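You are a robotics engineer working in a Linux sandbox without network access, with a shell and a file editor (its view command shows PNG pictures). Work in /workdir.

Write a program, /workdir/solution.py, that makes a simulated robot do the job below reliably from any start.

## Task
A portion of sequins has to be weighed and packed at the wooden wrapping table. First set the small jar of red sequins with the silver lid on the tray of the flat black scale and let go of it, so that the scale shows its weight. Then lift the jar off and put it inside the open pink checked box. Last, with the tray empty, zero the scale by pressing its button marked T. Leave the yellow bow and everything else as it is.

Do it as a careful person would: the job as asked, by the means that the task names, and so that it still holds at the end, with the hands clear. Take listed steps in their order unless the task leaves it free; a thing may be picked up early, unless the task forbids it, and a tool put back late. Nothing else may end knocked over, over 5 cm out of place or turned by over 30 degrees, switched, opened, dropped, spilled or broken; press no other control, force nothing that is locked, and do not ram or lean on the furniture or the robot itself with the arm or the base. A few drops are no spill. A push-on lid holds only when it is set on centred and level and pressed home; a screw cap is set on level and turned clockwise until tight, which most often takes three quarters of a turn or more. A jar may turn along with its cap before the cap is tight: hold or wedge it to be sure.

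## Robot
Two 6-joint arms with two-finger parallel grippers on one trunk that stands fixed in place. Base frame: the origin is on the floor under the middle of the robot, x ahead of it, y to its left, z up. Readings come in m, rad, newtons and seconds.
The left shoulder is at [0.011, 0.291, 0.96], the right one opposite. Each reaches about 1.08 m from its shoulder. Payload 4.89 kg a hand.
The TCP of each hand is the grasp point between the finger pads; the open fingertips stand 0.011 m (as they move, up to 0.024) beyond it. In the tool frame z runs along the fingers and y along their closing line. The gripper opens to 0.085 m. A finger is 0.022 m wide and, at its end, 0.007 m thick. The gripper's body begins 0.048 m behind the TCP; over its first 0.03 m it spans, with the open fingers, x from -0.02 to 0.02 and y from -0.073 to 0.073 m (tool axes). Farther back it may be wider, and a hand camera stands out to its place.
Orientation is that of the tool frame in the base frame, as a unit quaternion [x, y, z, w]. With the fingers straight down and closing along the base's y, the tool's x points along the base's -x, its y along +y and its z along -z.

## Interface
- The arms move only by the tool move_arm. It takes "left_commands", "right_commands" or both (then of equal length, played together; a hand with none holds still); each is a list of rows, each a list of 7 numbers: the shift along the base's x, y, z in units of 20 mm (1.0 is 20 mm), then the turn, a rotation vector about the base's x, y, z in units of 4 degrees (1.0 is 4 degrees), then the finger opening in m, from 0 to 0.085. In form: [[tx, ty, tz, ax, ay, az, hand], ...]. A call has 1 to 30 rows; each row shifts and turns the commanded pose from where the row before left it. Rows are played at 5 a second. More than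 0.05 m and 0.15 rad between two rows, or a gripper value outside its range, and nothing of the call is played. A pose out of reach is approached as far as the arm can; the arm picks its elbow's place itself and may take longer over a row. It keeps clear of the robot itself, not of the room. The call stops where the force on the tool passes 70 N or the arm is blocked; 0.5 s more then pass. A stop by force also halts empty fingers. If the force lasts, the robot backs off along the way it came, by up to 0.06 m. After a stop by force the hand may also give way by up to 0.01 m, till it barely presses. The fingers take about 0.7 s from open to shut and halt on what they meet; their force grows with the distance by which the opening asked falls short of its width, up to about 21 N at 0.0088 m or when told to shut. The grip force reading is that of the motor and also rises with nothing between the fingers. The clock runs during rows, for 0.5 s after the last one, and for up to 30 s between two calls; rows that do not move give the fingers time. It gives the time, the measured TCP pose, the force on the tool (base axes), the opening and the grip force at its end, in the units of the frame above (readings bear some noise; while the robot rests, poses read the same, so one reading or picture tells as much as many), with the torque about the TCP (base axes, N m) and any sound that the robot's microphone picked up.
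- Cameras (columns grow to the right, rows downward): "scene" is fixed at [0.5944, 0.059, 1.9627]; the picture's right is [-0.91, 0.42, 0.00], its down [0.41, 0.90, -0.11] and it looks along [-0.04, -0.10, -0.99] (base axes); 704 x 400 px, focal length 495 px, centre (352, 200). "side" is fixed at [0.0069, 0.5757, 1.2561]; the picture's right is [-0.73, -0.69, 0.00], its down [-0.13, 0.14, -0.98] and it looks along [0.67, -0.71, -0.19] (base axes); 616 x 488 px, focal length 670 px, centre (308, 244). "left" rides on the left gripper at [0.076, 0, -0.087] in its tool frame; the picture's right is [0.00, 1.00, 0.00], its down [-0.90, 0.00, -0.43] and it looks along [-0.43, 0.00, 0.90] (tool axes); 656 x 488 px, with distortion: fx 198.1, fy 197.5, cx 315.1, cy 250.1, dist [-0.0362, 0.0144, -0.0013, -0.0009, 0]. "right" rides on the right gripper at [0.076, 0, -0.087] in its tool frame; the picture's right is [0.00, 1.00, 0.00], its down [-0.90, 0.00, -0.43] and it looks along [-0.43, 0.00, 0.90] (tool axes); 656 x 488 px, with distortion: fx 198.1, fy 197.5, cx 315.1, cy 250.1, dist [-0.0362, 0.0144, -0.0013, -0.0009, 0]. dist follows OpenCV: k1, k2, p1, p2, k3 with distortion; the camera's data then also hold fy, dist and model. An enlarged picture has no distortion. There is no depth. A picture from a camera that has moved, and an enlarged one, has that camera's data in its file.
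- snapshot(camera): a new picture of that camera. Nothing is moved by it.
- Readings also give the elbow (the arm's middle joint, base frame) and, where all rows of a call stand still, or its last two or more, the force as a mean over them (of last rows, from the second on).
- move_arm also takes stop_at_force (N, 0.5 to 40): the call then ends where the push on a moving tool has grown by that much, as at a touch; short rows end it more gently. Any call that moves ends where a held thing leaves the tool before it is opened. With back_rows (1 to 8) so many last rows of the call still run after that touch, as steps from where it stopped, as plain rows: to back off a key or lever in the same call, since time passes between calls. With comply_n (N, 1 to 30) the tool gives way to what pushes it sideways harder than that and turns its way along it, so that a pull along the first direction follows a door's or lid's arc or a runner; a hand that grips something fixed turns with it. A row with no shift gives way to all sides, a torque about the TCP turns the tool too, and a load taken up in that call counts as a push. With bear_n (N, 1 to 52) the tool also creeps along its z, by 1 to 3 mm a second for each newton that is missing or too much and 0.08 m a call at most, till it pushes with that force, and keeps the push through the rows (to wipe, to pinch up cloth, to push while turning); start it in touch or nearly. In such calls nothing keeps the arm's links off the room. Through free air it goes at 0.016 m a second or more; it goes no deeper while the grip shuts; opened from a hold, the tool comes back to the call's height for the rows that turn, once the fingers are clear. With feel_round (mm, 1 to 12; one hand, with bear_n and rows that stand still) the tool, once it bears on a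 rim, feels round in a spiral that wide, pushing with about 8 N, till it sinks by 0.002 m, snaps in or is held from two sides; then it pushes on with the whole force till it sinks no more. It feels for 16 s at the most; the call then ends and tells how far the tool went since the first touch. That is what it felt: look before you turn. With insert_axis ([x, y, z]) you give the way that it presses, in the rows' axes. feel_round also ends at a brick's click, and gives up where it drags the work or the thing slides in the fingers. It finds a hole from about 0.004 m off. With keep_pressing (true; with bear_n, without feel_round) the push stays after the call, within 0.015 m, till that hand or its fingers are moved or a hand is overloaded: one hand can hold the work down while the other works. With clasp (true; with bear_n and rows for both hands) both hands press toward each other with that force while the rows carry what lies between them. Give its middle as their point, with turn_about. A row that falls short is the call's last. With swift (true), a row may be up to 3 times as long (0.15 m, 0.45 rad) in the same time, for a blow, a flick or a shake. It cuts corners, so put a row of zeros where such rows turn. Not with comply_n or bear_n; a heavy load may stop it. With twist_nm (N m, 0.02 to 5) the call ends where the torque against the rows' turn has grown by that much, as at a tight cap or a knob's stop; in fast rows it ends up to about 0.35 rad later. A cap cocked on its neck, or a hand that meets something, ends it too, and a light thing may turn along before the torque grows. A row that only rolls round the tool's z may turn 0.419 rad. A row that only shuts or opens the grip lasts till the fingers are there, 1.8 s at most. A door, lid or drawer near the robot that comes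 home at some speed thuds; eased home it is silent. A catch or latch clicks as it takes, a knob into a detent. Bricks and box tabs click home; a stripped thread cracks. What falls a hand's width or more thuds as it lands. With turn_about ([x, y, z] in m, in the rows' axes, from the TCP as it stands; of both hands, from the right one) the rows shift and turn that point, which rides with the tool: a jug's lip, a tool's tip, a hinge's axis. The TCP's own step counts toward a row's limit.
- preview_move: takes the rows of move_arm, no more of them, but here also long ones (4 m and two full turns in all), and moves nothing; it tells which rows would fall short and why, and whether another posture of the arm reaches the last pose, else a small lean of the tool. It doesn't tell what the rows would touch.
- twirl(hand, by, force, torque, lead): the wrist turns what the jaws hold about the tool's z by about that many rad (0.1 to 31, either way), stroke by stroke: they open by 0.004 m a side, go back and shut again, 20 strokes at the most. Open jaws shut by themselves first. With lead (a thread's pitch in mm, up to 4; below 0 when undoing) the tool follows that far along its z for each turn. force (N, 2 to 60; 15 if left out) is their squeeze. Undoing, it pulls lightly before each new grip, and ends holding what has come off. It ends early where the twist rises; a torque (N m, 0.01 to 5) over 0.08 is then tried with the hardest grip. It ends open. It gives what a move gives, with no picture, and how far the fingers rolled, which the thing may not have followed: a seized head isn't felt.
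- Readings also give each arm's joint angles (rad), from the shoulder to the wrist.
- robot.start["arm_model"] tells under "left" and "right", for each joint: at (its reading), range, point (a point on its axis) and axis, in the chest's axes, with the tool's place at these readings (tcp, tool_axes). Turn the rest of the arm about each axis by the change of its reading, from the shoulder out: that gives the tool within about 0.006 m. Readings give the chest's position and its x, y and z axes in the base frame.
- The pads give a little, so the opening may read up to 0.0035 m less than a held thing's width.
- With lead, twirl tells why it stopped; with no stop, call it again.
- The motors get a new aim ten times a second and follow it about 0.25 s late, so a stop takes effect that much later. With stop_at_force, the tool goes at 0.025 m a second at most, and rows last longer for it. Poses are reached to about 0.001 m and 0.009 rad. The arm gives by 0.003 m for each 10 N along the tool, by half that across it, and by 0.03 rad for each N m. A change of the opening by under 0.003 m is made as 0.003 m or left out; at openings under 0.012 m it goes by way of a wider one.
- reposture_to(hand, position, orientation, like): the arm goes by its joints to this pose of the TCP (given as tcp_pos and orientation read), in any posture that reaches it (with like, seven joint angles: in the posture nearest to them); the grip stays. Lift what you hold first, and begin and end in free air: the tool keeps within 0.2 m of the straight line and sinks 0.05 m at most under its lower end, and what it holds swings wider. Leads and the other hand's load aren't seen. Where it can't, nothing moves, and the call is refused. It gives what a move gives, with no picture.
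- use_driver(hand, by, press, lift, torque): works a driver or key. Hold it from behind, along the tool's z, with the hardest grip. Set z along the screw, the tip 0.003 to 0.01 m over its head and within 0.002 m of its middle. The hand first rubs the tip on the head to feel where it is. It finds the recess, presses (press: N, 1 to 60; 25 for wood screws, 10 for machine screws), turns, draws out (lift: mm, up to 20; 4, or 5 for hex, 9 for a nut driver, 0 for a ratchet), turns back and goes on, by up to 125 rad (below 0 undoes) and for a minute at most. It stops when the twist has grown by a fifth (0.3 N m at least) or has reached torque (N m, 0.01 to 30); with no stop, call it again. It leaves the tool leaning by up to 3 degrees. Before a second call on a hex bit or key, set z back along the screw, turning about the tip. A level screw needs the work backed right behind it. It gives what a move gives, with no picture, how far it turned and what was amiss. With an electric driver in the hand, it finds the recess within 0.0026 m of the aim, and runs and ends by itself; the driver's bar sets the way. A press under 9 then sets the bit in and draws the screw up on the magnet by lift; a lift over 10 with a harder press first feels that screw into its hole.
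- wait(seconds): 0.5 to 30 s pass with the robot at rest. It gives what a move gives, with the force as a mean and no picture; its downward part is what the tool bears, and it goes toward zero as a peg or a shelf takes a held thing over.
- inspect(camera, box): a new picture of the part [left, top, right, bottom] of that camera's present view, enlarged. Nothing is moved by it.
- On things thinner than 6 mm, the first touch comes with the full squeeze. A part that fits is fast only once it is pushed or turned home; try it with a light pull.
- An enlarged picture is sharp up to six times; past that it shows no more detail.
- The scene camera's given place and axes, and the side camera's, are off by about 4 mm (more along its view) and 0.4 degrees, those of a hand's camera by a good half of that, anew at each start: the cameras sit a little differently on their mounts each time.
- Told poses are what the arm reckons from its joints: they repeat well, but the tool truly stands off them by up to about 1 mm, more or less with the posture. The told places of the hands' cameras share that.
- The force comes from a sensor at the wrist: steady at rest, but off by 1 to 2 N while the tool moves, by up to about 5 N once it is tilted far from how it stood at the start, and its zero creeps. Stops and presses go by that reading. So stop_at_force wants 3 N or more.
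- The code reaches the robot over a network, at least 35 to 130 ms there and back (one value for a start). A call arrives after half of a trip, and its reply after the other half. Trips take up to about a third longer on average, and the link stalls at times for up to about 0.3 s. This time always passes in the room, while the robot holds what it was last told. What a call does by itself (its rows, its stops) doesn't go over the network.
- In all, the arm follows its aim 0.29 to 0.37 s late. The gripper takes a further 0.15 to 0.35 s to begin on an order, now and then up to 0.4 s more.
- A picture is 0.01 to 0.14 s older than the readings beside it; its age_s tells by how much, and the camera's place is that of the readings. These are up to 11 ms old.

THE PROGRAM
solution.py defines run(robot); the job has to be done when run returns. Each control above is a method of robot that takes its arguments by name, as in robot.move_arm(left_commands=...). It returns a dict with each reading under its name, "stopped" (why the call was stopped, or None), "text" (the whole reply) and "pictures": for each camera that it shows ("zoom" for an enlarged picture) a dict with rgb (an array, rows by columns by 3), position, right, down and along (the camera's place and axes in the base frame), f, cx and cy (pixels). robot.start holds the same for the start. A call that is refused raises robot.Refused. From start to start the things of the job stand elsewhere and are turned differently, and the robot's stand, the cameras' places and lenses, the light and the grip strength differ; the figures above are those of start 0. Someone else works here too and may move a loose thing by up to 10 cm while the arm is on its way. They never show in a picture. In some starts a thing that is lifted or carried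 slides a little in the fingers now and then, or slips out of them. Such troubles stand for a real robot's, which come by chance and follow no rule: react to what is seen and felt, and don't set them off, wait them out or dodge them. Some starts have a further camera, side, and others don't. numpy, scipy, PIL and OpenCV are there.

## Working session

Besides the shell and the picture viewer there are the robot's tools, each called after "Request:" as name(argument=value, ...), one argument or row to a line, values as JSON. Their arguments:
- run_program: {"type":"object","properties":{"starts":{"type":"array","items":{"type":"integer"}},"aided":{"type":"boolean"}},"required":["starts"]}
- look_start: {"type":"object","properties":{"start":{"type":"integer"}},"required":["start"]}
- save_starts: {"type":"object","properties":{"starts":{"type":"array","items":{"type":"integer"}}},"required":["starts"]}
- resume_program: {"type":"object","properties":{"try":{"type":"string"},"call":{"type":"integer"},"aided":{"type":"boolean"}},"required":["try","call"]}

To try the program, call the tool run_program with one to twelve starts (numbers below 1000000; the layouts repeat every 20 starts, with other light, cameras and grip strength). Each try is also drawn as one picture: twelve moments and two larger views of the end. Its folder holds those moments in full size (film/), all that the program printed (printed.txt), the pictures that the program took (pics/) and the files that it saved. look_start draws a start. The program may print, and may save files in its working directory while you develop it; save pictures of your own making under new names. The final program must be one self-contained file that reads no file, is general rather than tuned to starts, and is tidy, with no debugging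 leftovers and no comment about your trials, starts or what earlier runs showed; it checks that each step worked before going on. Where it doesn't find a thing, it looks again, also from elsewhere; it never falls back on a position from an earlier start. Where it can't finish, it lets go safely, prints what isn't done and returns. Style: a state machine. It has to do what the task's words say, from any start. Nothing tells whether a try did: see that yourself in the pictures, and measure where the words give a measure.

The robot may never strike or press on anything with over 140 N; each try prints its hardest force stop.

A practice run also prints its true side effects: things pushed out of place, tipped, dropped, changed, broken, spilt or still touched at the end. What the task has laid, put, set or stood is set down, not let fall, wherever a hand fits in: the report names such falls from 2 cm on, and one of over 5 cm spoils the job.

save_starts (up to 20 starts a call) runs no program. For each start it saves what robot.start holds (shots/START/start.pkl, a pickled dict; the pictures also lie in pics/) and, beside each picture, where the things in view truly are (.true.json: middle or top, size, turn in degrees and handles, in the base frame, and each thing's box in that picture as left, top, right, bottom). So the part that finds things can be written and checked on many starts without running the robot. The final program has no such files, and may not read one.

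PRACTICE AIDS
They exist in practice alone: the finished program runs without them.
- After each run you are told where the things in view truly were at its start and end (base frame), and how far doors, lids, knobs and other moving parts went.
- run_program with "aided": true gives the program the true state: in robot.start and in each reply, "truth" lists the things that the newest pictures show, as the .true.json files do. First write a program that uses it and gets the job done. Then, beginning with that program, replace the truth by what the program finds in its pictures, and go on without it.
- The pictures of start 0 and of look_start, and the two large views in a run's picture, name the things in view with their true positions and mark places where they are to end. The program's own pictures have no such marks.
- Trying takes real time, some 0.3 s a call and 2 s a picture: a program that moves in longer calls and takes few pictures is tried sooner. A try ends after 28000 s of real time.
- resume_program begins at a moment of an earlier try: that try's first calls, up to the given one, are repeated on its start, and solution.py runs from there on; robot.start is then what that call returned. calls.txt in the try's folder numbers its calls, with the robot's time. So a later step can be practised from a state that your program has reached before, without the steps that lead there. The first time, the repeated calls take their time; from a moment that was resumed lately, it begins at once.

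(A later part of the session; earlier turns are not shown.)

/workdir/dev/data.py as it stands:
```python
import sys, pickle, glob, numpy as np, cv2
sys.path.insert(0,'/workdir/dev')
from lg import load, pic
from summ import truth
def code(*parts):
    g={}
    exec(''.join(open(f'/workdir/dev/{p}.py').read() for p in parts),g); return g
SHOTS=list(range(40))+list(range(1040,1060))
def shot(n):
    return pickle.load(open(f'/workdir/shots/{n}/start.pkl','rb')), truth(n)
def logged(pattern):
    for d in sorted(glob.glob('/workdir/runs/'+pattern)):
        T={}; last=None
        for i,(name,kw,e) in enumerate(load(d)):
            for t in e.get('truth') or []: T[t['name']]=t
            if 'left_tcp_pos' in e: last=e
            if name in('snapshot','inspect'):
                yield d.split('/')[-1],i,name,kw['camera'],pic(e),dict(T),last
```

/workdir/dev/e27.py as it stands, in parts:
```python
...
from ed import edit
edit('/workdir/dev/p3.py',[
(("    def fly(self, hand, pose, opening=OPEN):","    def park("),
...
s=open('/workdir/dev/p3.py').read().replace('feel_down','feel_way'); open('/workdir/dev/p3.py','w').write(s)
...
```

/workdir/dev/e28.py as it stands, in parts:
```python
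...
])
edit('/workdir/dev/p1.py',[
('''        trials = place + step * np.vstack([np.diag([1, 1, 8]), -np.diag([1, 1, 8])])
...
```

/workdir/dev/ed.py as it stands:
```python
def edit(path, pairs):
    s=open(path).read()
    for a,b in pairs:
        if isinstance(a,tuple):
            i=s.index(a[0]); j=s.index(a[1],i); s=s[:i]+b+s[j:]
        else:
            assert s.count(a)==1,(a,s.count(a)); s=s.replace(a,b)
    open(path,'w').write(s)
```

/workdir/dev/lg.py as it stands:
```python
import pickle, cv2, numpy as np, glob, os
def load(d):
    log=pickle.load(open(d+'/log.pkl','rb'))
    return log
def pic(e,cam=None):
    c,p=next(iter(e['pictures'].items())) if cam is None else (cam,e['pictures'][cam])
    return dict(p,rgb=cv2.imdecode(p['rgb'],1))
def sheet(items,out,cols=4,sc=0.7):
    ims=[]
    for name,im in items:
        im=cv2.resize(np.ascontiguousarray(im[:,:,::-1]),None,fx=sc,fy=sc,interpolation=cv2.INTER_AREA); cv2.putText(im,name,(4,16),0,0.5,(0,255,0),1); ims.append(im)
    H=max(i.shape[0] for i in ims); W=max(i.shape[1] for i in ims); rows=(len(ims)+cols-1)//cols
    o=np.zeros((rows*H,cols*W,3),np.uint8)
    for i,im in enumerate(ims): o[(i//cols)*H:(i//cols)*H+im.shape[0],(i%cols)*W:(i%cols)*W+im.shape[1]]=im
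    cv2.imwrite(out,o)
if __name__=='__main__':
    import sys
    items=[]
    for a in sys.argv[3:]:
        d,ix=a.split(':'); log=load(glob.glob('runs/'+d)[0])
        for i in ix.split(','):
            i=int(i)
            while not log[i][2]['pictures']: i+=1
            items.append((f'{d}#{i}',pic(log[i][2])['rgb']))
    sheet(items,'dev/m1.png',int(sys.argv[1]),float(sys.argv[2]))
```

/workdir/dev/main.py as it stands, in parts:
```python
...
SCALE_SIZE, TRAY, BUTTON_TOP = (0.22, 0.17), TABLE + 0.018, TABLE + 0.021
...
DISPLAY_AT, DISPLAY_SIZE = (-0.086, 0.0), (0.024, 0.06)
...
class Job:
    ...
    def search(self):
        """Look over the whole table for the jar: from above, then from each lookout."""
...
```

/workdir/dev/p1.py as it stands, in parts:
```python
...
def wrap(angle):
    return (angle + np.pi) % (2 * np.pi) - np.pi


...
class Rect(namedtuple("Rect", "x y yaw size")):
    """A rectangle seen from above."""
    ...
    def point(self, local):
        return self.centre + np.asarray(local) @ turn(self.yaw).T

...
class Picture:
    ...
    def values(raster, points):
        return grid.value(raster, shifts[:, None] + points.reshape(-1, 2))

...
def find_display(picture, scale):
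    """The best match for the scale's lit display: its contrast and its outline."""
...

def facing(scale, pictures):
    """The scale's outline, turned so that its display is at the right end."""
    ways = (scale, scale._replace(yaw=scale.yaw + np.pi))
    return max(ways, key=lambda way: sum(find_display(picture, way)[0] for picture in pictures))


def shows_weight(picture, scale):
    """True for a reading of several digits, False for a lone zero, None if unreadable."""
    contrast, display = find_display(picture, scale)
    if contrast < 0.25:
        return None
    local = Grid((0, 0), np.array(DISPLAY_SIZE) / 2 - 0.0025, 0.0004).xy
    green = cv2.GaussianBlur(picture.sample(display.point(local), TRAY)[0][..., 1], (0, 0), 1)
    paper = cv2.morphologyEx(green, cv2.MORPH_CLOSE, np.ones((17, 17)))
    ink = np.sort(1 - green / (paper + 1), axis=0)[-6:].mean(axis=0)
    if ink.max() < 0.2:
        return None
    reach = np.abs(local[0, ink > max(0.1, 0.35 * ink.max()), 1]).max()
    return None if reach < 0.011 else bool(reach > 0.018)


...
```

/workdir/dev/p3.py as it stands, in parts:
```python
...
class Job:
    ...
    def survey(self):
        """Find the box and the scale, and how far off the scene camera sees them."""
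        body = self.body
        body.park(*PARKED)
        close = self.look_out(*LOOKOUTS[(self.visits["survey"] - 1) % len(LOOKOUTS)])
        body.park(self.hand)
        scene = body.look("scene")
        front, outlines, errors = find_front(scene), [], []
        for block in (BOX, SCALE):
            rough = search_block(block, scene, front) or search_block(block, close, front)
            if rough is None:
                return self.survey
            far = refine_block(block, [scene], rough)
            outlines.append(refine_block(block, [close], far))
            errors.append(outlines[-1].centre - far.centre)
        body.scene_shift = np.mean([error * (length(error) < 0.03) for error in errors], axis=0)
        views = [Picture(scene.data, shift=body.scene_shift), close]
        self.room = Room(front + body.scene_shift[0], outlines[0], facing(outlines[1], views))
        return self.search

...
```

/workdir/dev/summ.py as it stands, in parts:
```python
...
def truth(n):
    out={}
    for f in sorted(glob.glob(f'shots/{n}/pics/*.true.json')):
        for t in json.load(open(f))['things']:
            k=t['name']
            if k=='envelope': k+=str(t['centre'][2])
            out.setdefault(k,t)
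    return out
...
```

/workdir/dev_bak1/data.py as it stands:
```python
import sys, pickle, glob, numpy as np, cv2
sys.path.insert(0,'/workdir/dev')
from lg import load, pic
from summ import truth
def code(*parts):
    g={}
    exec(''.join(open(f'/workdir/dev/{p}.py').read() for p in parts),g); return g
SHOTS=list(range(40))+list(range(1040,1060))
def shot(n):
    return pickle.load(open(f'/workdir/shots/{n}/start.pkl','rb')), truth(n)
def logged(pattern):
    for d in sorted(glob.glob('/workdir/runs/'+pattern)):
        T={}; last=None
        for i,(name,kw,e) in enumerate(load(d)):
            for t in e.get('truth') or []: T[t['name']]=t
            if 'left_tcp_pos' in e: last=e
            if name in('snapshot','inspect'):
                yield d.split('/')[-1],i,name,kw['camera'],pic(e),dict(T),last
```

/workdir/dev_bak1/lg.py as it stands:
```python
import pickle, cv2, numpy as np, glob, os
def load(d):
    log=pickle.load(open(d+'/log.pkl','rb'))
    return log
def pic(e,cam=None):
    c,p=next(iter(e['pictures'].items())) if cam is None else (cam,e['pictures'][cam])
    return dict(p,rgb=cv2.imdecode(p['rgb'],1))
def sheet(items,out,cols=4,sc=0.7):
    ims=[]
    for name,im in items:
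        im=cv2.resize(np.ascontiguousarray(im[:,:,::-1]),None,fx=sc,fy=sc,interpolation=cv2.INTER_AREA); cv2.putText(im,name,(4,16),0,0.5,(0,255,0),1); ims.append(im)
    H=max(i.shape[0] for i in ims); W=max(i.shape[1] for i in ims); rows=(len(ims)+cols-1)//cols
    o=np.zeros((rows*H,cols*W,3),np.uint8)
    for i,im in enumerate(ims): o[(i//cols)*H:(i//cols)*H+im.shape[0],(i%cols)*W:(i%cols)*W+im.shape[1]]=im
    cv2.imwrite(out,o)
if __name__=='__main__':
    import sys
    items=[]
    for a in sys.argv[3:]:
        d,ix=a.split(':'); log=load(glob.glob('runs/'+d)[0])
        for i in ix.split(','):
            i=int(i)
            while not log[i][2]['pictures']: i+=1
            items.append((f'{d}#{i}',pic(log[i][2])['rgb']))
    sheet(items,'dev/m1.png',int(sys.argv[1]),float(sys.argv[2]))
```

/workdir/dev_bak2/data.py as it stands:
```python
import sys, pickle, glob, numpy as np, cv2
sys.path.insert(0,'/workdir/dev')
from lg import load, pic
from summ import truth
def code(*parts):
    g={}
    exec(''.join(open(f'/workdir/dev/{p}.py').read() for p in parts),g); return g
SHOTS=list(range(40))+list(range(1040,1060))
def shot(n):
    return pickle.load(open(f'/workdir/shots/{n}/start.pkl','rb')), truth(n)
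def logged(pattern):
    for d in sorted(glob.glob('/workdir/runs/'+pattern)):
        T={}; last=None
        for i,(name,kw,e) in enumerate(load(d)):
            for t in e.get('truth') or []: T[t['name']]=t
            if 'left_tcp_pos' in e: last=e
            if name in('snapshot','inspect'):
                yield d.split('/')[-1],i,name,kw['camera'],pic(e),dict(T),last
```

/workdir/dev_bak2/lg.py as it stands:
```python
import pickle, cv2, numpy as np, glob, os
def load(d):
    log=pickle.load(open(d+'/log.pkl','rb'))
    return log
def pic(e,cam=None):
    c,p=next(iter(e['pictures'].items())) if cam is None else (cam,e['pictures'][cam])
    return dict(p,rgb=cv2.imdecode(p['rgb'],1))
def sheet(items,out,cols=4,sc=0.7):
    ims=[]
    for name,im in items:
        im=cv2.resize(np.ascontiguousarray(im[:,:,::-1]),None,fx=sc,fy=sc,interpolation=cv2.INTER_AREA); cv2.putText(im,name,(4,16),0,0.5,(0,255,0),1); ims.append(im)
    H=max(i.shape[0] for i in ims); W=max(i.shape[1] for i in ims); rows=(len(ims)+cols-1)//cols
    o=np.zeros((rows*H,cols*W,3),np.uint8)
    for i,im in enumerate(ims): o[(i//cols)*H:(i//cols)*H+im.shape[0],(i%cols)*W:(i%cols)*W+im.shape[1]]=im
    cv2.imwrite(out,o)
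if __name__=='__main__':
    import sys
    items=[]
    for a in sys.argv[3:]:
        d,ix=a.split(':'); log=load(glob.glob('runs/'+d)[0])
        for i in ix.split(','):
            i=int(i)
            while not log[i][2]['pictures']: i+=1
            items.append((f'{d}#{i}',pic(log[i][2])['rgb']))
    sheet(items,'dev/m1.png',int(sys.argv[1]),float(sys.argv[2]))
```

```bash
cd /workdir && cat > dev/t17.py <<'EOF'
import sys; sys.path.insert(0,'/workdir/dev')
from data import *
import re
g=code('p0','p1'); globals().update(g)
np.set_printoptions(precision=1,suppress=True,linewidth=200)
E={}
for d in sorted(glob.glob('/workdir/runs/0*/trace.txt')):
    n=int(re.search(r'start(\d+)',d).group(1))
    if int(d.split('/')[-2][:3])<7 or n in E: continue
    t=open(d).read(); s=re.findall(r'refine_block scale (\S+) (\S+) (\S+)',t)
    bt=truth(n%20)['postal scale tare button']['centre']; c=np.array([bt[0]+0.086,bt[1]+0.055])
    log=load(d[:-10]); e=next(e for name,kw,e in log if name=='snapshot'); P=Picture(pic(e),True)
    x,y,a=map(float,s[1]); Q=facing(Rect(x,y,np.radians(a),SCALE_SIZE),[P]); con,disp=find_display(P,Q)
    new=Q.centre+disp.centre-Q.point(DISPLAY_AT); new2=disp.point(-np.array(DISPLAY_AT))
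    E[n]=(*(1000*(Q.centre-c)),np.degrees(wrap(Q.yaw)),100*con,*(1000*(new-c)),np.degrees(wrap(disp.yaw)),*(1000*(new2-c)))
A=np.array(list(E.values())); print(len(E),'dx dy yaw contrast | dx dy dispyaw dx dy'); print(np.percentile(A,[0,10,50,90,100],axis=0))
EOF
python3 dev/t17.py
```

```text
41 dx dy yaw contrast | dx dy dispyaw dx dy
[[  0.  -13.   -1.1   0.  -67.  -80.   -7.1 -67.5 -89. ]
 [  4.  -10.   -0.9   0.  -64.  -77.   -6.5 -64.4 -86. ]
 [  8.   -7.   -0.5  46.1  -2.   -4.   -0.9  -2.   -4. ]
 [ 11.   -3.    0.   64.9   3.    0.    0.    3.    0. ]
 [ 12.   -1.  179.1  77.3   5.    6.  179.1   5.    6. ]]
```

```bash
cd /workdir && cat > dev/e29.py <<'EOF'
import sys; sys.path.insert(0,'/workdir/dev')
from ed import edit
edit('/workdir/dev/p1.py',[
(("def facing(scale, pictures):","def shows_weight("),
'''def by_display(scale, pictures):
    """The scale's outline, turned and shifted to where the pictures, best first, show its display."""
    ways = (scale, scale._replace(yaw=scale.yaw + np.pi))
    scale = max(ways, key=lambda way: sum(find_display(picture, way)[0] for picture in pictures))
    for picture in pictures:
        contrast, display = find_display(picture, scale)
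        if contrast > 0.3:
            x, y = scale.centre + display.centre - scale.point(DISPLAY_AT)
            return scale._replace(x=x, y=y)
    return scale


'''),
])
edit('/workdir/dev/p3.py',[
("views = [Picture(scene.data, shift=body.scene_shift), close]","views = [close, Picture(scene.data, shift=body.scene_shift)]"),
("facing(outlines[1], views)","by_display(outlines[1], views)"),
])
EOF
python3 dev/e29.py; sed -i 's/facing(/by_display(/' dev/t_mc.py; cat > dev/t17.py <<'EOF'
import sys; sys.path.insert(0,'/workdir/dev')
from data import *
import re
g=code('p0','p1'); globals().update(g)
np.set_printoptions(precision=1,suppress=True,linewidth=200)
E={}
for d in sorted(glob.glob('/workdir/runs/0*/trace.txt')):
    n=int(re.search(r'start(\d+)',d).group(1))
    if int(d.split('/')[-2][:3])<7 or n in E: continue
    t=open(d).read(); s=np.array(re.findall(r'refine_block scale (\S+) (\S+) (\S+)',t)[:2],float); b=np.array(re.findall(r'refine_block box (\S+) (\S+) (\S+)',t)[:2],float)
    T=truth(n%20); bt=T['postal scale tare button']['centre']; c=np.array([bt[0]+0.086,bt[1]+0.055])
    log=load(d[:-10]); e=[e for name,kw,e in log if name=='snapshot']; P=Picture(pic(e[0]),True)
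    x,y,a=s[1]; r=[]
    for shift in ((s[1]-s[0]+b[1]-b[0])[:2]/2,(b[1]-b[0])[:2]):
        S=Picture(pic(e[1]),shift=shift); Q=by_display(Rect(x,y,np.radians(a),SCALE_SIZE),[P,S]); Q2=by_display(Rect(x,y,np.radians(a),SCALE_SIZE),[S])
        r+=[*(1000*(Q.centre-c)),np.degrees(wrap(Q.yaw)),*(1000*(Q2.centre-c))]
    E[n]=(*r,*(1000*(b[1,:2]-T['bow box']['centre'][:2])))
A=np.array(list(E.values())); print(len(E),'[final dx dy yaw, scene-only dx dy] for mean shift, for box-only shift; box dx dy'); print(np.percentile(A,[0,10,50,90,100],axis=0))
EOF
python3 dev/t17.py
```

```text
41 [final dx dy yaw, scene-only dx dy] for mean shift, for box-only shift; box dx dy
[[ -7.  -15.   -1.1  -7.  -15.  -10.   -9.   -1.1 -10.   -8.   -4.   -6. ]
 [ -4.   -9.   -0.9  -3.   -9.   -6.   -6.   -0.9  -5.   -5.   -1.   -3. ]
 [  0.   -3.   -0.5   4.   -5.    1.   -3.   -0.5   3.   -0.    2.    1. ]
 [  9.    1.    0.    9.    1.    7.    2.    0.    9.    6.    5.    5. ]
 [ 21.    4.    0.5  21.    4.   24.    9.    0.5  24.    9.    7.   10. ]]
```

```bash
cd /workdir && cat > dev/t17.py <<'EOF'
import sys; sys.path.insert(0,'/workdir/dev')
from data import *
from lg import sheet
import re
g=code('p0','p1'); globals().update(g)
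np.set_printoptions(precision=1,suppress=True,linewidth=200)
E={}; ims=[]
for d in sorted(glob.glob('/workdir/runs/0*/trace.txt')):
    n=int(re.search(r'start(\d+)',d).group(1))
    if int(d.split('/')[-2][:3])<7 or n in E: continue
    t=open(d).read(); s=np.array(re.findall(r'refine_block scale (\S+) (\S+) (\S+)',t)[:2],float)
    T=truth(n%20); bt=T['postal scale tare button']['centre']; c=np.array([bt[0]+0.086,bt[1]+0.055])
    log=load(d[:-10]); e=[e for name,kw,e in log if name=='snapshot']
    x,y,a=s[1]; R=Rect(x,y,np.radians((a+90)%180-90),SCALE_SIZE); r=[]
    for hand in (True,False):
        P=Picture(pic(e[0]),hand); con,disp=find_display(P,R)
        r+=[100*con,*(1000*(R.centre+(con>0.3)*(disp.centre-R.point(DISPLAY_AT))-c))]
    r.append(100*find_display(P,R._replace(yaw=R.yaw+np.pi))[0])
    E[n]=r
    if r[0]<30: print(n,c,np.array(r)); ims.append((str(n),P.data['rgb']))
A=np.array(list(E.values())); print(np.percentile(A,[0,10,50,90,100],axis=0))
EOF
python3 dev/t17.py
```

```text
16 [0.8 0.2] [ 0.   8.  -9.  74.5 -6.   4.  29.7]
3 [0.8 0.2] [ 0.  11.  -1.  46.5 -5.  11.  37.8]
4 [0.8 0.2] [ 0.   9.  -5.  68.3 -6.   6.  34.8]
10 [0.8 0.2] [  0.    8.  -10.   53.6   9.   -5.   23.5]
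11 [0.8 0.3] [ 0.   7.  -9.  67.7  7.   8.  27.3]
12 [0.8 0.2] [  0.    6.  -10.   80.8  -5.   -3.   30.8]
13 [0.8 0.2] [ 0.   8.  -3.  43.9  2.  -4.  29.9]
15 [0.8 0.2] [ 0.  12.  -6.  77.7 -1.  -4.  30.1]
17 [0.8 0.2] [ 0.  12.  -5.  34.3  1.  -4.  28.4]
18 [0.8 0.2] [ 0.   3.  -3.  54.   2.  -2.  22.7]
5 [0.8 0.2] [ 0.   5.  -6.  88.   3.   4.  38.4]
6 [0.8 0.3] [-0.   8.  -8.  58.4  4.  -2.  30.3]
7 [0.8 0.3] [ 0.   4.  -5.  25.9  4.  -5.  25.5]
8 [0.8 0.2] [ 0.   9.  -7.  46.3 -2.  -3.  22.3]
9 [0.8 0.2] [  0.    6.   -3.   69.5 -13.   -5.   25.8]
[[  0.   -6.  -10.   25.9 -13.   -9.   11.3]
 [  0.   -3.   -9.   43.4  -5.   -5.   12.7]
 [ 46.1   2.   -4.   53.6   0.   -3.   19.1]
 [ 64.9   9.   -0.   74.5   4.    4.   30.3]
 [ 77.3  12.    3.   88.    9.   11.   38.4]]
```

```bash
cd /workdir; cat dev/build.sh; wc -l dev/p*.py; cat dev/p0.py dev/p1.py
```

```text
#!/bin/bash
cd /workdir; cat dev/p0.py dev/p1.py dev/p2.py dev/p3.py > dev/main.py
cp dev/main.py solution.py
for x in "$@"; do cat dev/$x.py >> solution.py; done
python3 -c "import ast;ast.parse(open('solution.py').read())" && wc -l solution.py
   39 dev/p0.py
  472 dev/p1.py
  261 dev/p2.py
  484 dev/p3.py
 1256 total
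"""Weigh the jar of sequins, pack it in the pink box and zero the scale.

A hand's pose is (x, y, z, yaw, tilt): the TCP, the turn about the vertical, and the
lean about the fingers' closing line that raises the camera's side of the hand.
"""
from collections import Counter, namedtuple

import cv2
import numpy as np
from scipy.spatial.transform import Rotation

# Sizes of the table and of the things on it, in metres.
TABLE = 0.88
JAR_RADIUS, JAR_HEIGHT = 0.0245, 0.064
BOX_SIZE, BOX_RIM, BOX_FLOOR = (0.19, 0.28), TABLE + 0.11, TABLE + 0.011
SCALE_SIZE, TRAY, BUTTON_TOP = (0.22, 0.17), TABLE + 0.018, TABLE + 0.021
CLUTTER_TOP = TABLE + 0.1
BACK = 0.84   # a wrist stays short of this x, clear of the tall things at the back of the table

# Parts of the scale, in its own axes.
TRAY_AT, TRAY_SIZE = (0.018, 0.0), (0.146, 0.14)
DISPLAY_AT, DISPLAY_SIZE = (-0.086, 0.0), (0.024, 0.06)
BUTTON_AT = (-0.086, -0.055)

# How the hands work.
OPEN, SHUT = 0.085, 0.0
SHUT_TIPS = 0.023           # reach of the shut fingertips beyond the TCP
STANDING_GRIP = 0.037       # height of the TCP over the foot of a standing jar
LYING_GRIP = 0.029          # and over the underside of a lying one
TURNING_HANG = 0.042        # how far below the TCP the jar reaches while it is stood up
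HOVER = 0.09                # height over a grip from which the jar is looked at
FLIGHT = BOX_RIM + 0.06     # height at which an empty hand passes over everything
OVER_RIM = BOX_RIM + 0.025  # height below which it goes slowly and stops at a touch
PARKED = {"left": np.array([0.4, 0.46, 1.16, 0, 0]), "right": np.array([0.4, -0.46, 1.16, 0, 0])}
LOOKOUTS = (("left", np.array([0.58, 0.0, 1.25, 0, -0.4])),
            ("right", np.array([0.62, -0.25, 1.17, 0, -0.4])),
            ("left", np.array([0.62, 0.2, 1.17, 0, -0.4])))


# ------------------------------------------------------------------ geometry

def turn(angle):
    return np.array([[np.cos(angle), -np.sin(angle)], [np.sin(angle), np.cos(angle)]])


def wrap(angle):
    return (angle + np.pi) % (2 * np.pi) - np.pi


def ramp(value, zero, one):
    return np.clip((value - zero) / (one - zero), 0, 1)


def length(vector):
    return np.linalg.norm(vector, axis=-1)


def strongest(matches):
    return max(matches, key=lambda match: match[0])


class Rect(namedtuple("Rect", "x y yaw size")):
    """A rectangle seen from above."""

    @property
    def centre(self):
        return np.array([self.x, self.y])

    def point(self, local):
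        return self.centre + np.asarray(local) @ turn(self.yaw).T

    def part(self, local, size):
        return Rect(*self.point(local), self.yaw, size)

    def corners(self):
        return self.point(np.array([[1, 1], [-1, 1], [-1, -1], [1, -1]]) * self.size / 2)

    def distance(self, xy):
        """Distance from the outline, negative inside."""
        over = np.abs((xy - self.centre) @ turn(self.yaw)) - np.array(self.size) / 2
        return length(np.maximum(over, 0)) + np.minimum(over.max(axis=-1), 0)


class Grid:
    """A level raster; rows run along x and columns along y."""

    def __init__(self, centre, half, step):
        count = np.round(np.broadcast_to(half, 2) / step).astype(int)
        self.centre, self.step, self.shape = np.array(centre[:2]), step, tuple(2 * count + 1)
        self.origin = self.centre - count * step
        self.xy = self.origin + step * np.moveaxis(np.indices(self.shape), 0, -1)

    def inner(self, half):
        return np.all(np.abs(self.xy - self.centre) <= half, axis=-1)

    def value(self, raster, xy):
        cell = np.round((xy - self.origin) / self.step).astype(int)
        cell = np.clip(cell, 0, np.array(self.shape) - 1)
        return raster[cell[..., 0], cell[..., 1]]

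    def peak(self, raster):
        cell = np.unravel_index(np.argmax(raster), self.shape)
        return float(raster[cell]), self.xy[cell]

    def hull(self, points):
        """How much of each cell the convex hull of the points covers."""
        cells = np.clip((points - self.origin) / self.step, -3000, 3000)[:, ::-1]
        cover = np.zeros(self.shape, np.uint8)
        cv2.fillConvexPoly(cover, cv2.convexHull(np.int32(cells * 16)), 255, cv2.LINE_AA, 4)
        return cover / np.float32(255)

    def distance_to(self, mask):
        return cv2.distanceTransform(np.uint8(~mask), cv2.DIST_L2, 5) * self.step


WORK = Grid((0.72, 0.0), (0.3, 0.62), 0.003)


# ------------------------------------------------------------------ pictures

class Picture:
    def __init__(self, data, on_hand=False, shift=(0, 0)):
        self.data, self.on_hand = data, on_hand
        self.rgb = np.float32(data["rgb"])
        self.place = np.asarray(data["position"], float) + [*shift, 0]

    def slopes(self, xy, z):
        ray = np.concatenate([xy, np.full_like(xy[..., :1], z)], axis=-1) - self.place
        depth = np.maximum(ray @ self.data["along"], 1e-4)
        return [np.clip(ray @ self.data[axis] / depth, -3, 3) for axis in ("right", "down")]

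    def pixels(self, x, y):
        k1, k2, p1, p2, k3 = self.data.get("dist", [0] * 5)
        r2 = x * x + y * y
        radial = 1 + r2 * (k1 + r2 * (k2 + r2 * k3))
        u = x * radial + 2 * p1 * x * y + p2 * (r2 + 2 * x * x)
        v = y * radial + 2 * p2 * x * y + p1 * (r2 + 2 * y * y)
        return (self.data["cx"] + self.data["f"] * u,
                self.data["cy"] + self.data.get("fy", self.data["f"]) * v)

    def sample(self, xy, z, between_fingers=False):
        """Colours of the points xy at height z, and which of them are in view."""
        x, y = self.slopes(xy, z)
        u, v = self.pixels(x, y)
        rows, columns = self.rgb.shape[:2]
        seen = (u > 1) & (v > 1) & (u < columns - 2) & (v < rows - 2) & (np.hypot(x, y) < 2.5)
        if self.on_hand and not between_fingers:
            seen &= y < -0.18 + 0.68 * np.maximum(np.abs(x) - 0.25, 0)
        colours = cv2.remap(self.rgb, np.float32(u), np.float32(v), cv2.INTER_LINEAR,
                            borderMode=cv2.BORDER_REPLICATE)
        return colours, seen

    def silhouette(self, rect, top):
        """The part of the table that an upright block covers or hides."""
        foot, eye = rect.corners(), self.place
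        cast = eye[:2] + (foot - eye[:2]) * (eye[2] - TABLE) / max(eye[2] - top, 0.01)
        return WORK.hull(np.vstack([foot, cast]))


def correlate(raster, kernel):
    return cv2.filter2D(np.float32(raster), -1, np.float32(kernel), borderType=cv2.BORDER_CONSTANT)


def mean_over(raster, region):
    return correlate(raster, region / region.sum())


def tones(rgb):
    """Hue in degrees (red is 0), saturation and brightness."""
    hue, saturation, value = cv2.split(cv2.cvtColor(rgb / np.float32(255), cv2.COLOR_RGB2HSV))
    return (hue + 180) % 360 - 180, saturation, value


def gradients(rgb):
    return np.gradient(cv2.GaussianBlur(np.log(rgb + 25), (0, 0), 0.9), axis=(0, 1))


def sharpness(rgb):
    gx, gy = gradients(rgb)
    return np.sqrt((gx * gx + gy * gy).sum(axis=-1))


def edge_directions(rgb, seen):
    """Cosine and sine of twice the direction across each edge, however faint it is."""
    gx, gy = gradients(rgb)
    xx, yy, xy = (gx * gx).sum(axis=-1), (gy * gy).sum(axis=-1), (gx * gy).sum(axis=-1)
    strength = np.sqrt(xx + yy)
    crest = strength / (cv2.dilate(strength, np.ones((3, 3))) + 1e-6)
    weight = seen * crest / (strength ** 2 + 0.008 ** 2)
    return (xx - yy) * weight, 2 * xy * weight


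# ------------------------------------------------------------------ finding the jar

Jar = namedtuple("Jar", "xy heading")   # heading: where the lid of a lying jar points, else None
SURE = 0.4                              # a match that is surer than this counts


def lid_scores(picture, grid, z):
    """For each cell: how well the lid's outline, centred there at height z, fits."""
    cosine, sine = edge_directions(*picture.sample(grid.xy, z, between_fingers=True))
    offset = Grid((0, 0), JAR_RADIUS + 3 * grid.step, grid.step).xy
    angle = 2 * np.arctan2(offset[..., 1], offset[..., 0])
    ring = np.exp(-0.5 * ((length(offset) - JAR_RADIUS + 0.0004) / (0.6 * grid.step)) ** 2)
    ring /= ring.sum()
    return correlate(cosine, ring * np.cos(angle)) + correlate(sine, ring * np.sin(angle))


def silver_share(picture, grid, z):
    """For each cell: how far a lid centred there would have the right colour."""
    rgb, seen = picture.sample(grid.xy, z, between_fingers=True)
    _, saturation, value = tones(rgb)
    silver = ramp(saturation, 0.45, 0.3) * ramp(value, 0.12, 0.25) * seen
    disc = length(Grid((0, 0), JAR_RADIUS, grid.step).xy) < JAR_RADIUS - 0.003
    return ramp(mean_over(silver, disc), 0.3, 0.85)


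def roundness(picture, lid):
    """The share of the lid's rim along which the picture has an edge."""
    angles = np.linspace(0, 2 * np.pi, 120, endpoint=False)
    radii = JAR_RADIUS - 0.0003 + 0.0005 * np.arange(-10, 11)
    xy = lid[:2] + radii[:, None] * np.column_stack([np.cos(angles), np.sin(angles)])[:, None]
    rgb, _ = picture.sample(xy, lid[2], between_fingers=True)
    sectors = np.log(rgb + 25).reshape(24, 5, -1, 3).mean(axis=1)
    edges = length(sectors[:, 3:] - sectors[:, :-3])
    rim, inside = edges[:, 6:12].max(axis=1), edges[:, :5].max(axis=1)
    return float(np.mean(ramp(rim / (inside + 0.01), 1.0, 2.0)))


def label_contrast(picture, lid):
    """How clearly a line of print runs across the middle of the lid."""
    strip = Grid((0, 0), (0.013, 0.017), 0.001).xy
    xy = np.concatenate([strip @ turn(yaw) for yaw in np.radians(np.arange(0, 180, 10))])
    rgb, _ = picture.sample(lid[:2] + xy, lid[2], between_fingers=True)
    thirds = np.log(rgb[..., 1] + 25).reshape(18, 3, 9, 35).mean(axis=2)
    paper = np.minimum(thirds[..., 10:14].max(axis=-1), thirds[..., 21:25].max(axis=-1))
    dip = (paper - thirds[..., 15:20].mean(axis=-1)).min(axis=1)
    grain = sum(np.abs(np.diff(side)).mean(axis=(1, 2)) for side in (thirds[..., :8], thirds[..., 27:]))
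    return float(np.max(dip / (grain + 0.01)))


def lid_sureness(picture, outline, lid):
    """How sure it is that a match is the lid, which is round, greyish and labelled."""
    rgb, _ = picture.sample(Grid(lid, 0.014, 0.002).xy, lid[2], between_fingers=True)
    _, saturation, value = tones(rgb)
    grey = ramp(np.median(saturation), 0.55, 0.45) * ramp(np.median(value), 0.15, 0.25)
    label = ramp(label_contrast(picture, lid), 1.5, 4)
    return (outline * roundness(picture, lid) + 0.22 * label) * (0.6 + 0.4 * grey)


def best_lid(picture, near, within, heights):
    """The best match for the lid close to a place: how sure it is, and its middle."""
    grid = Grid(near, within + JAR_RADIUS + 0.005, 0.001)
    allowed, matches = grid.inner(within), []
    for z in heights:
        outline, xy = grid.peak(lid_scores(picture, grid, z) * allowed)
        lid = np.append(xy, z)
        matches.append((lid_sureness(picture, outline, lid), lid))
    return strongest(matches)


def standing_jar(picture, near, within):
    """The likeliest standing jar round a place, and how sure that is."""
    grid = Grid(near, np.add(within, JAR_RADIUS + 0.005), 0.002)
    spread = np.linspace(-1, 1, 7) if picture.on_hand else np.zeros(1)
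    matches = []
    for z in BOX_FLOOR + JAR_HEIGHT + 0.012 * spread[::3]:
        outlines = lid_scores(picture, grid, z) * grid.inner(within)
        for scores in (outlines, outlines * silver_share(picture, grid, z)):
            for _ in range(2 if picture.on_hand else 5):
                xy = grid.peak(scores)[1]
                scores[length(grid.xy - xy) < 0.02] = 0
                sure, lid = best_lid(picture, xy, 0.008, z + 0.009 * spread)
                matches.append((sure, Jar(lid[:2], None)))
    return strongest(matches)


def lying_skin(eye, middle, heading):
    """The side of a lying jar that faces the eye, as cast on the level of its axis.

    Rows run from the foot to the lid in steps of 4 mm, columns from edge to edge.
    """
    axis = np.array([np.cos(heading), np.sin(heading), 0])
    across = np.cross(axis, eye - middle)
    toward = np.cross(across, axis)
    angles = np.linspace(-1, 1, 11)[:, None] * np.arccos(JAR_RADIUS / length(across))
    ring = (np.cos(angles) * toward + np.sin(angles) * across) / length(across)
    along = np.linspace(-JAR_HEIGHT / 2, JAR_HEIGHT / 2, 17)[:, None, None]
    skin = middle + along * axis + np.where(along > 0.018, JAR_RADIUS, JAR_RADIUS - 0.0015) * ring
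    return eye[:2] + (skin[..., :2] - eye[:2]) * (eye[2] - middle[2]) / (eye[2] - skin[..., 2:])


def redness(rgb):
    return np.log((rgb[..., 0] + 25) / (rgb[..., 1:].max(axis=-1) + 25))


def lying_jar(picture, sequins, z):
    """The best fit of a lying jar (red body, white band, lid) at a red patch, and how sure it is."""
    grid = Grid(sequins, 0.075, 0.001)
    rgb, seen = picture.sample(grid.xy, z, between_fingers=True)
    red = cv2.GaussianBlur(redness(rgb), (0, 0), 1)
    cosine, sine = (cv2.GaussianBlur(part, (0, 0), 1.2) for part in edge_directions(rgb, seen))
    shifts = Grid((0, 0), 0.012, 0.002).xy.reshape(-1, 2)

    def values(raster, points):
        return grid.value(raster, shifts[:, None] + points.reshape(-1, 2))

    def edge(lines):
        dx, dy = np.moveaxis(np.gradient(lines, axis=1), -1, 0)
        normal = 2 * np.arctan2(dy, dx).ravel() + np.pi
        fits = values(cosine, lines) * np.cos(normal) + values(sine, lines) * np.sin(normal)
        return fits.mean(axis=1)

    matches = []
    for heading in np.radians(np.arange(0, 360, 5)):
        middle = np.append(sequins + 0.012 * turn(heading)[:, 0], z)
        middle[:2] += sequins - lying_skin(picture.place, middle, heading)[:11].mean(axis=(0, 1))
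        skin = lying_skin(picture.place, middle, heading)
        sides = np.swapaxes(skin[:, [0, -1]], 0, 1)
        body = values(red, skin[1:10, 2:-2]).mean(axis=1)
        band = values(red, skin[11:13, 2:-2]).mean(axis=1)
        beside = values(red, 1.15 * sides[:, 1:10] - 0.15 * sides[::-1, 1:10]).mean(axis=1)
        step = (values(red, skin[9, 2:-2]) - values(red, skin[11, 2:-2])).mean(axis=1)
        outline = (edge(skin[[10, 13, 16], 1:-1]) + edge(sides[:, 10:]) + edge(sides[:, :11])) / 3
        colours = ramp(body - beside, 0.1, 0.3) * ramp(band, 0.35, 0.1) * ramp(step, 0.1, 0.5)
        scores = 2.2 * colours * outline
        matches.append((scores.max(), Jar(middle[:2] + shifts[scores.argmax()], heading)))
    return strongest(matches)


def red_patches(picture, near, within):
    """Up to three red places of about the jar's size."""
    grid = Grid(near, np.add(within, 0.05), 0.003)
    rgb, seen = picture.sample(grid.xy, BOX_FLOOR + JAR_RADIUS, between_fingers=True)
    red = np.clip(redness(rgb), 0.3, 1.0) * seen
    radius = length(Grid((0, 0), 0.04, grid.step).xy)
    scores = mean_over(red, radius < 0.018) - mean_over(red, (radius > 0.028) & (radius < 0.04))
    scores *= grid.inner(within)
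    for _ in range(3):
        score, xy = grid.peak(scores)
        if score > 0.15:
            yield xy
        scores[length(grid.xy - xy) < 0.035] = 0


def find_jar(picture, room, near, within):
    """The jar round a place, standing or lying, or None."""
    matches = [standing_jar(picture, near, within)]
    if matches[0][0] < 0.7:
        matches += [lying_jar(picture, xy, room.floor(xy) + JAR_RADIUS)
                    for xy in red_patches(picture, near, within)]
    sure, jar = strongest(matches)
    return jar if sure > SURE else None


# ------------------------------------------------------------------ finding the box and the scale

def woodness(rgb):
    hue, saturation, value = tones(rgb)
    brown = ramp(hue, 17, 23) * ramp(hue, 46, 42)
    return brown * ramp(saturation, 0.33, 0.45) * ramp(value, 0.2, 0.32)


def box_evidence(rgb):
    """+1 on the box's pink, -1 on what is brown, 0 on anything else."""
    hue, saturation, value = tones(rgb)
    coloured = ramp(saturation, 0.12, 0.22) * ramp(value, 0.12, 0.2)
    pink = ramp(hue, -35, -22) * ramp(hue, 14, 8) * ramp(saturation, 0.85, 0.75)
    return coloured * (pink - ramp(hue, 14, 22) * ramp(hue, 70, 55))


def scale_evidence(rgb):
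    """+1 on what is black, -1 on what is bright brown, 0 on anything else."""
    hue, saturation, value = tones(rgb)
    chroma = saturation * value
    black = ramp(value, 0.55, 0.4) * ramp(chroma, 0.17, 0.11)
    return black - ramp(chroma, 0.15, 0.21) * ramp(hue, 12, 20) * ramp(hue, 60, 48)


Block = namedtuple("Block", "name size top evidence")
BOX = Block("box", BOX_SIZE, BOX_RIM, box_evidence)
SCALE = Block("scale", SCALE_SIZE, TRAY, scale_evidence)


def search_block(block, picture, front):
    """The rough outline of a block anywhere on the table, or None."""
    grid = Grid(WORK.centre, (0.36, 0.66), 0.006)
    rgb, seen = picture.sample(grid.xy, block.top)
    evidence = block.evidence(rgb) * seen
    offset = Grid((0, 0), 0.2, grid.step).xy
    matches = []
    for yaw in np.radians(np.arange(-90, 90, 7.5)):
        distance = Rect(0, 0, yaw, block.size).distance(offset)
        inner = mean_over(evidence, (distance < 0) & (distance > -0.025))
        outer = mean_over(evidence, (distance > 0) & (distance < 0.025))
        scores = np.minimum(inner + 0.15, (inner - outer) / 2) * (grid.xy[..., 0] > front + 0.03)
        matches.append((*grid.peak(scores), yaw))
    score, xy, yaw = strongest(matches)
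    return Rect(*xy, yaw, block.size) if score > 0.3 else None


def refine_block(block, pictures, rect):
    """Shift and turn an outline until it best explains the pictures."""
    views = []
    for picture in pictures:
        rgb, seen = picture.sample(WORK.xy, TABLE)
        views.append((picture, block.evidence(rgb) * seen))

    def score(place):
        outline = Rect(*place, block.size)
        return sum(np.vdot(evidence, view.silhouette(outline, block.top)) for view, evidence in views)

    place, step = np.array(rect[:3]), 0.016
    best = score(place)
    while step > 0.0009:
        others = place + step * np.vstack([np.diag([1, 1, 8]), -np.diag([1, 1, 8])])
        gain, better = strongest((score(other) - best, other) for other in others)
        if gain > 150 * step:
            best, place = best + gain, better
        else:
            step /= 2
    return Rect(*place, block.size)


def bare_share(block, picture, rect):
    """The share of a block's border in which the picture shows bare wood."""
    grid = Grid(rect.centre, 0.18, 0.004)
    rgb, seen = picture.sample(grid.xy, block.top)
    distance = rect.distance(grid.xy)
    return float(np.mean((woodness(rgb) * seen)[(distance < -0.005) & (distance > -0.025)]))


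def find_display(picture, scale):
    """The best match for the scale's lit display: its contrast and its outline."""
    grid = Grid(scale.point(DISPLAY_AT), 0.07, 0.001)
    rgb, seen = picture.sample(grid.xy, TRAY)
    level = np.log(rgb[..., 1] + 25)
    offset = Grid((0, 0), 0.042, grid.step).xy
    matches = []
    for yaw in scale.yaw + np.radians(np.arange(-6, 7, 2)):
        distance = Rect(0, 0, yaw, DISPLAY_SIZE).distance(offset)
        scores = (mean_over(level, (distance < 0) & (distance > -0.003))
                  - mean_over(level, (distance > 0) & (distance < 0.003)))
        scores *= (mean_over(seen, distance < 0.002) > 0.99) & grid.inner(0.02)
        matches.append((*grid.peak(scores), yaw))
    score, xy, yaw = strongest(matches)
    return score, Rect(*xy, yaw, DISPLAY_SIZE)


def by_display(scale, pictures):
    """The scale's outline, turned and shifted to where the pictures, best first, show its display."""
    ways = (scale, scale._replace(yaw=scale.yaw + np.pi))
    scale = max(ways, key=lambda way: sum(find_display(picture, way)[0] for picture in pictures))
    for picture in pictures:
        contrast, display = find_display(picture, scale)
        if contrast > 0.3:
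            x, y = scale.centre + display.centre - scale.point(DISPLAY_AT)
            return scale._replace(x=x, y=y)
    return scale


def shows_weight(picture, scale):
    """True for a reading of several digits, False for a lone zero, None if unreadable."""
    contrast, display = find_display(picture, scale)
    if contrast < 0.25:
        return None
    local = Grid((0, 0), np.array(DISPLAY_SIZE) / 2 - 0.0025, 0.0004).xy
    green = cv2.GaussianBlur(picture.sample(display.point(local), TRAY)[0][..., 1], (0, 0), 1)
    paper = cv2.morphologyEx(green, cv2.MORPH_CLOSE, np.ones((17, 17)))
    ink = np.sort(1 - green / (paper + 1), axis=0)[-6:].mean(axis=0)
    if ink.max() < 0.2:
        return None
    reach = np.abs(local[0, ink > max(0.1, 0.35 * ink.max()), 1]).max()
    return None if reach < 0.011 else bool(reach > 0.018)


def find_button(picture, scale):
    """The middle of the round button with the white T, or None."""
    grid = Grid(BUTTON_AT, 0.035, 0.0005)
    rgb, seen = picture.sample(scale.point(grid.xy), BUTTON_TOP)
    offset = Grid((0, 0), 0.007, grid.step).xy
    bar = Rect(0.0036, 0, 0, (0.0016, 0.0082)).distance(offset)
    stem = Rect(0, 0, 0, (0.0088, 0.0016)).distance(offset)
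    glyph = np.float32(ramp(np.minimum(bar, stem), 0.0006, -0.0004))
    match = cv2.matchTemplate(np.ascontiguousarray(rgb[..., 1]), glyph, cv2.TM_CCOEFF_NORMED)
    match = np.pad(match, len(glyph) // 2) * (mean_over(seen, length(offset) < 0.007) > 0.99)
    score, local = grid.peak(match)
    return scale.point(local) if score > 0.7 else None


def find_front(picture):
    """The x of the table's near edge, where the floor's dull brown turns to wood."""
    rgb, _ = picture.sample(WORK.xy, TABLE)
    yellow = np.log((rgb[..., 1] + 25) ** 2 / (rgb[..., 2] + 25))
    jumps = np.median((yellow[3:] - yellow[:-3])[:, 60:-60], axis=1)
    xs = WORK.xy[2:-1, 0, 0]
    return float(xs[np.argmax(jumps * (xs < 0.62))])


def find_clutter(picture, front, known):
    """Outlines of the other things on the table; grain, glare and shadows are left out."""
    rgb, seen = picture.sample(WORK.xy, TABLE)
    lighter = sharpness(np.maximum(rgb, cv2.medianBlur(np.uint8(rgb), 51))) > 0.085
    ignored = ~seen | (WORK.xy[..., 0] < front)
    for rect, top in known:
        ignored |= picture.silhouette(rect, top) > 0
    edges = (sharpness(rgb) > 0.16) & (WORK.distance_to(lighter) < 0.012)
    edges &= WORK.distance_to(ignored) > 0.018
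    return edges & (correlate(edges, np.ones((5, 5))) > 5.5)
```

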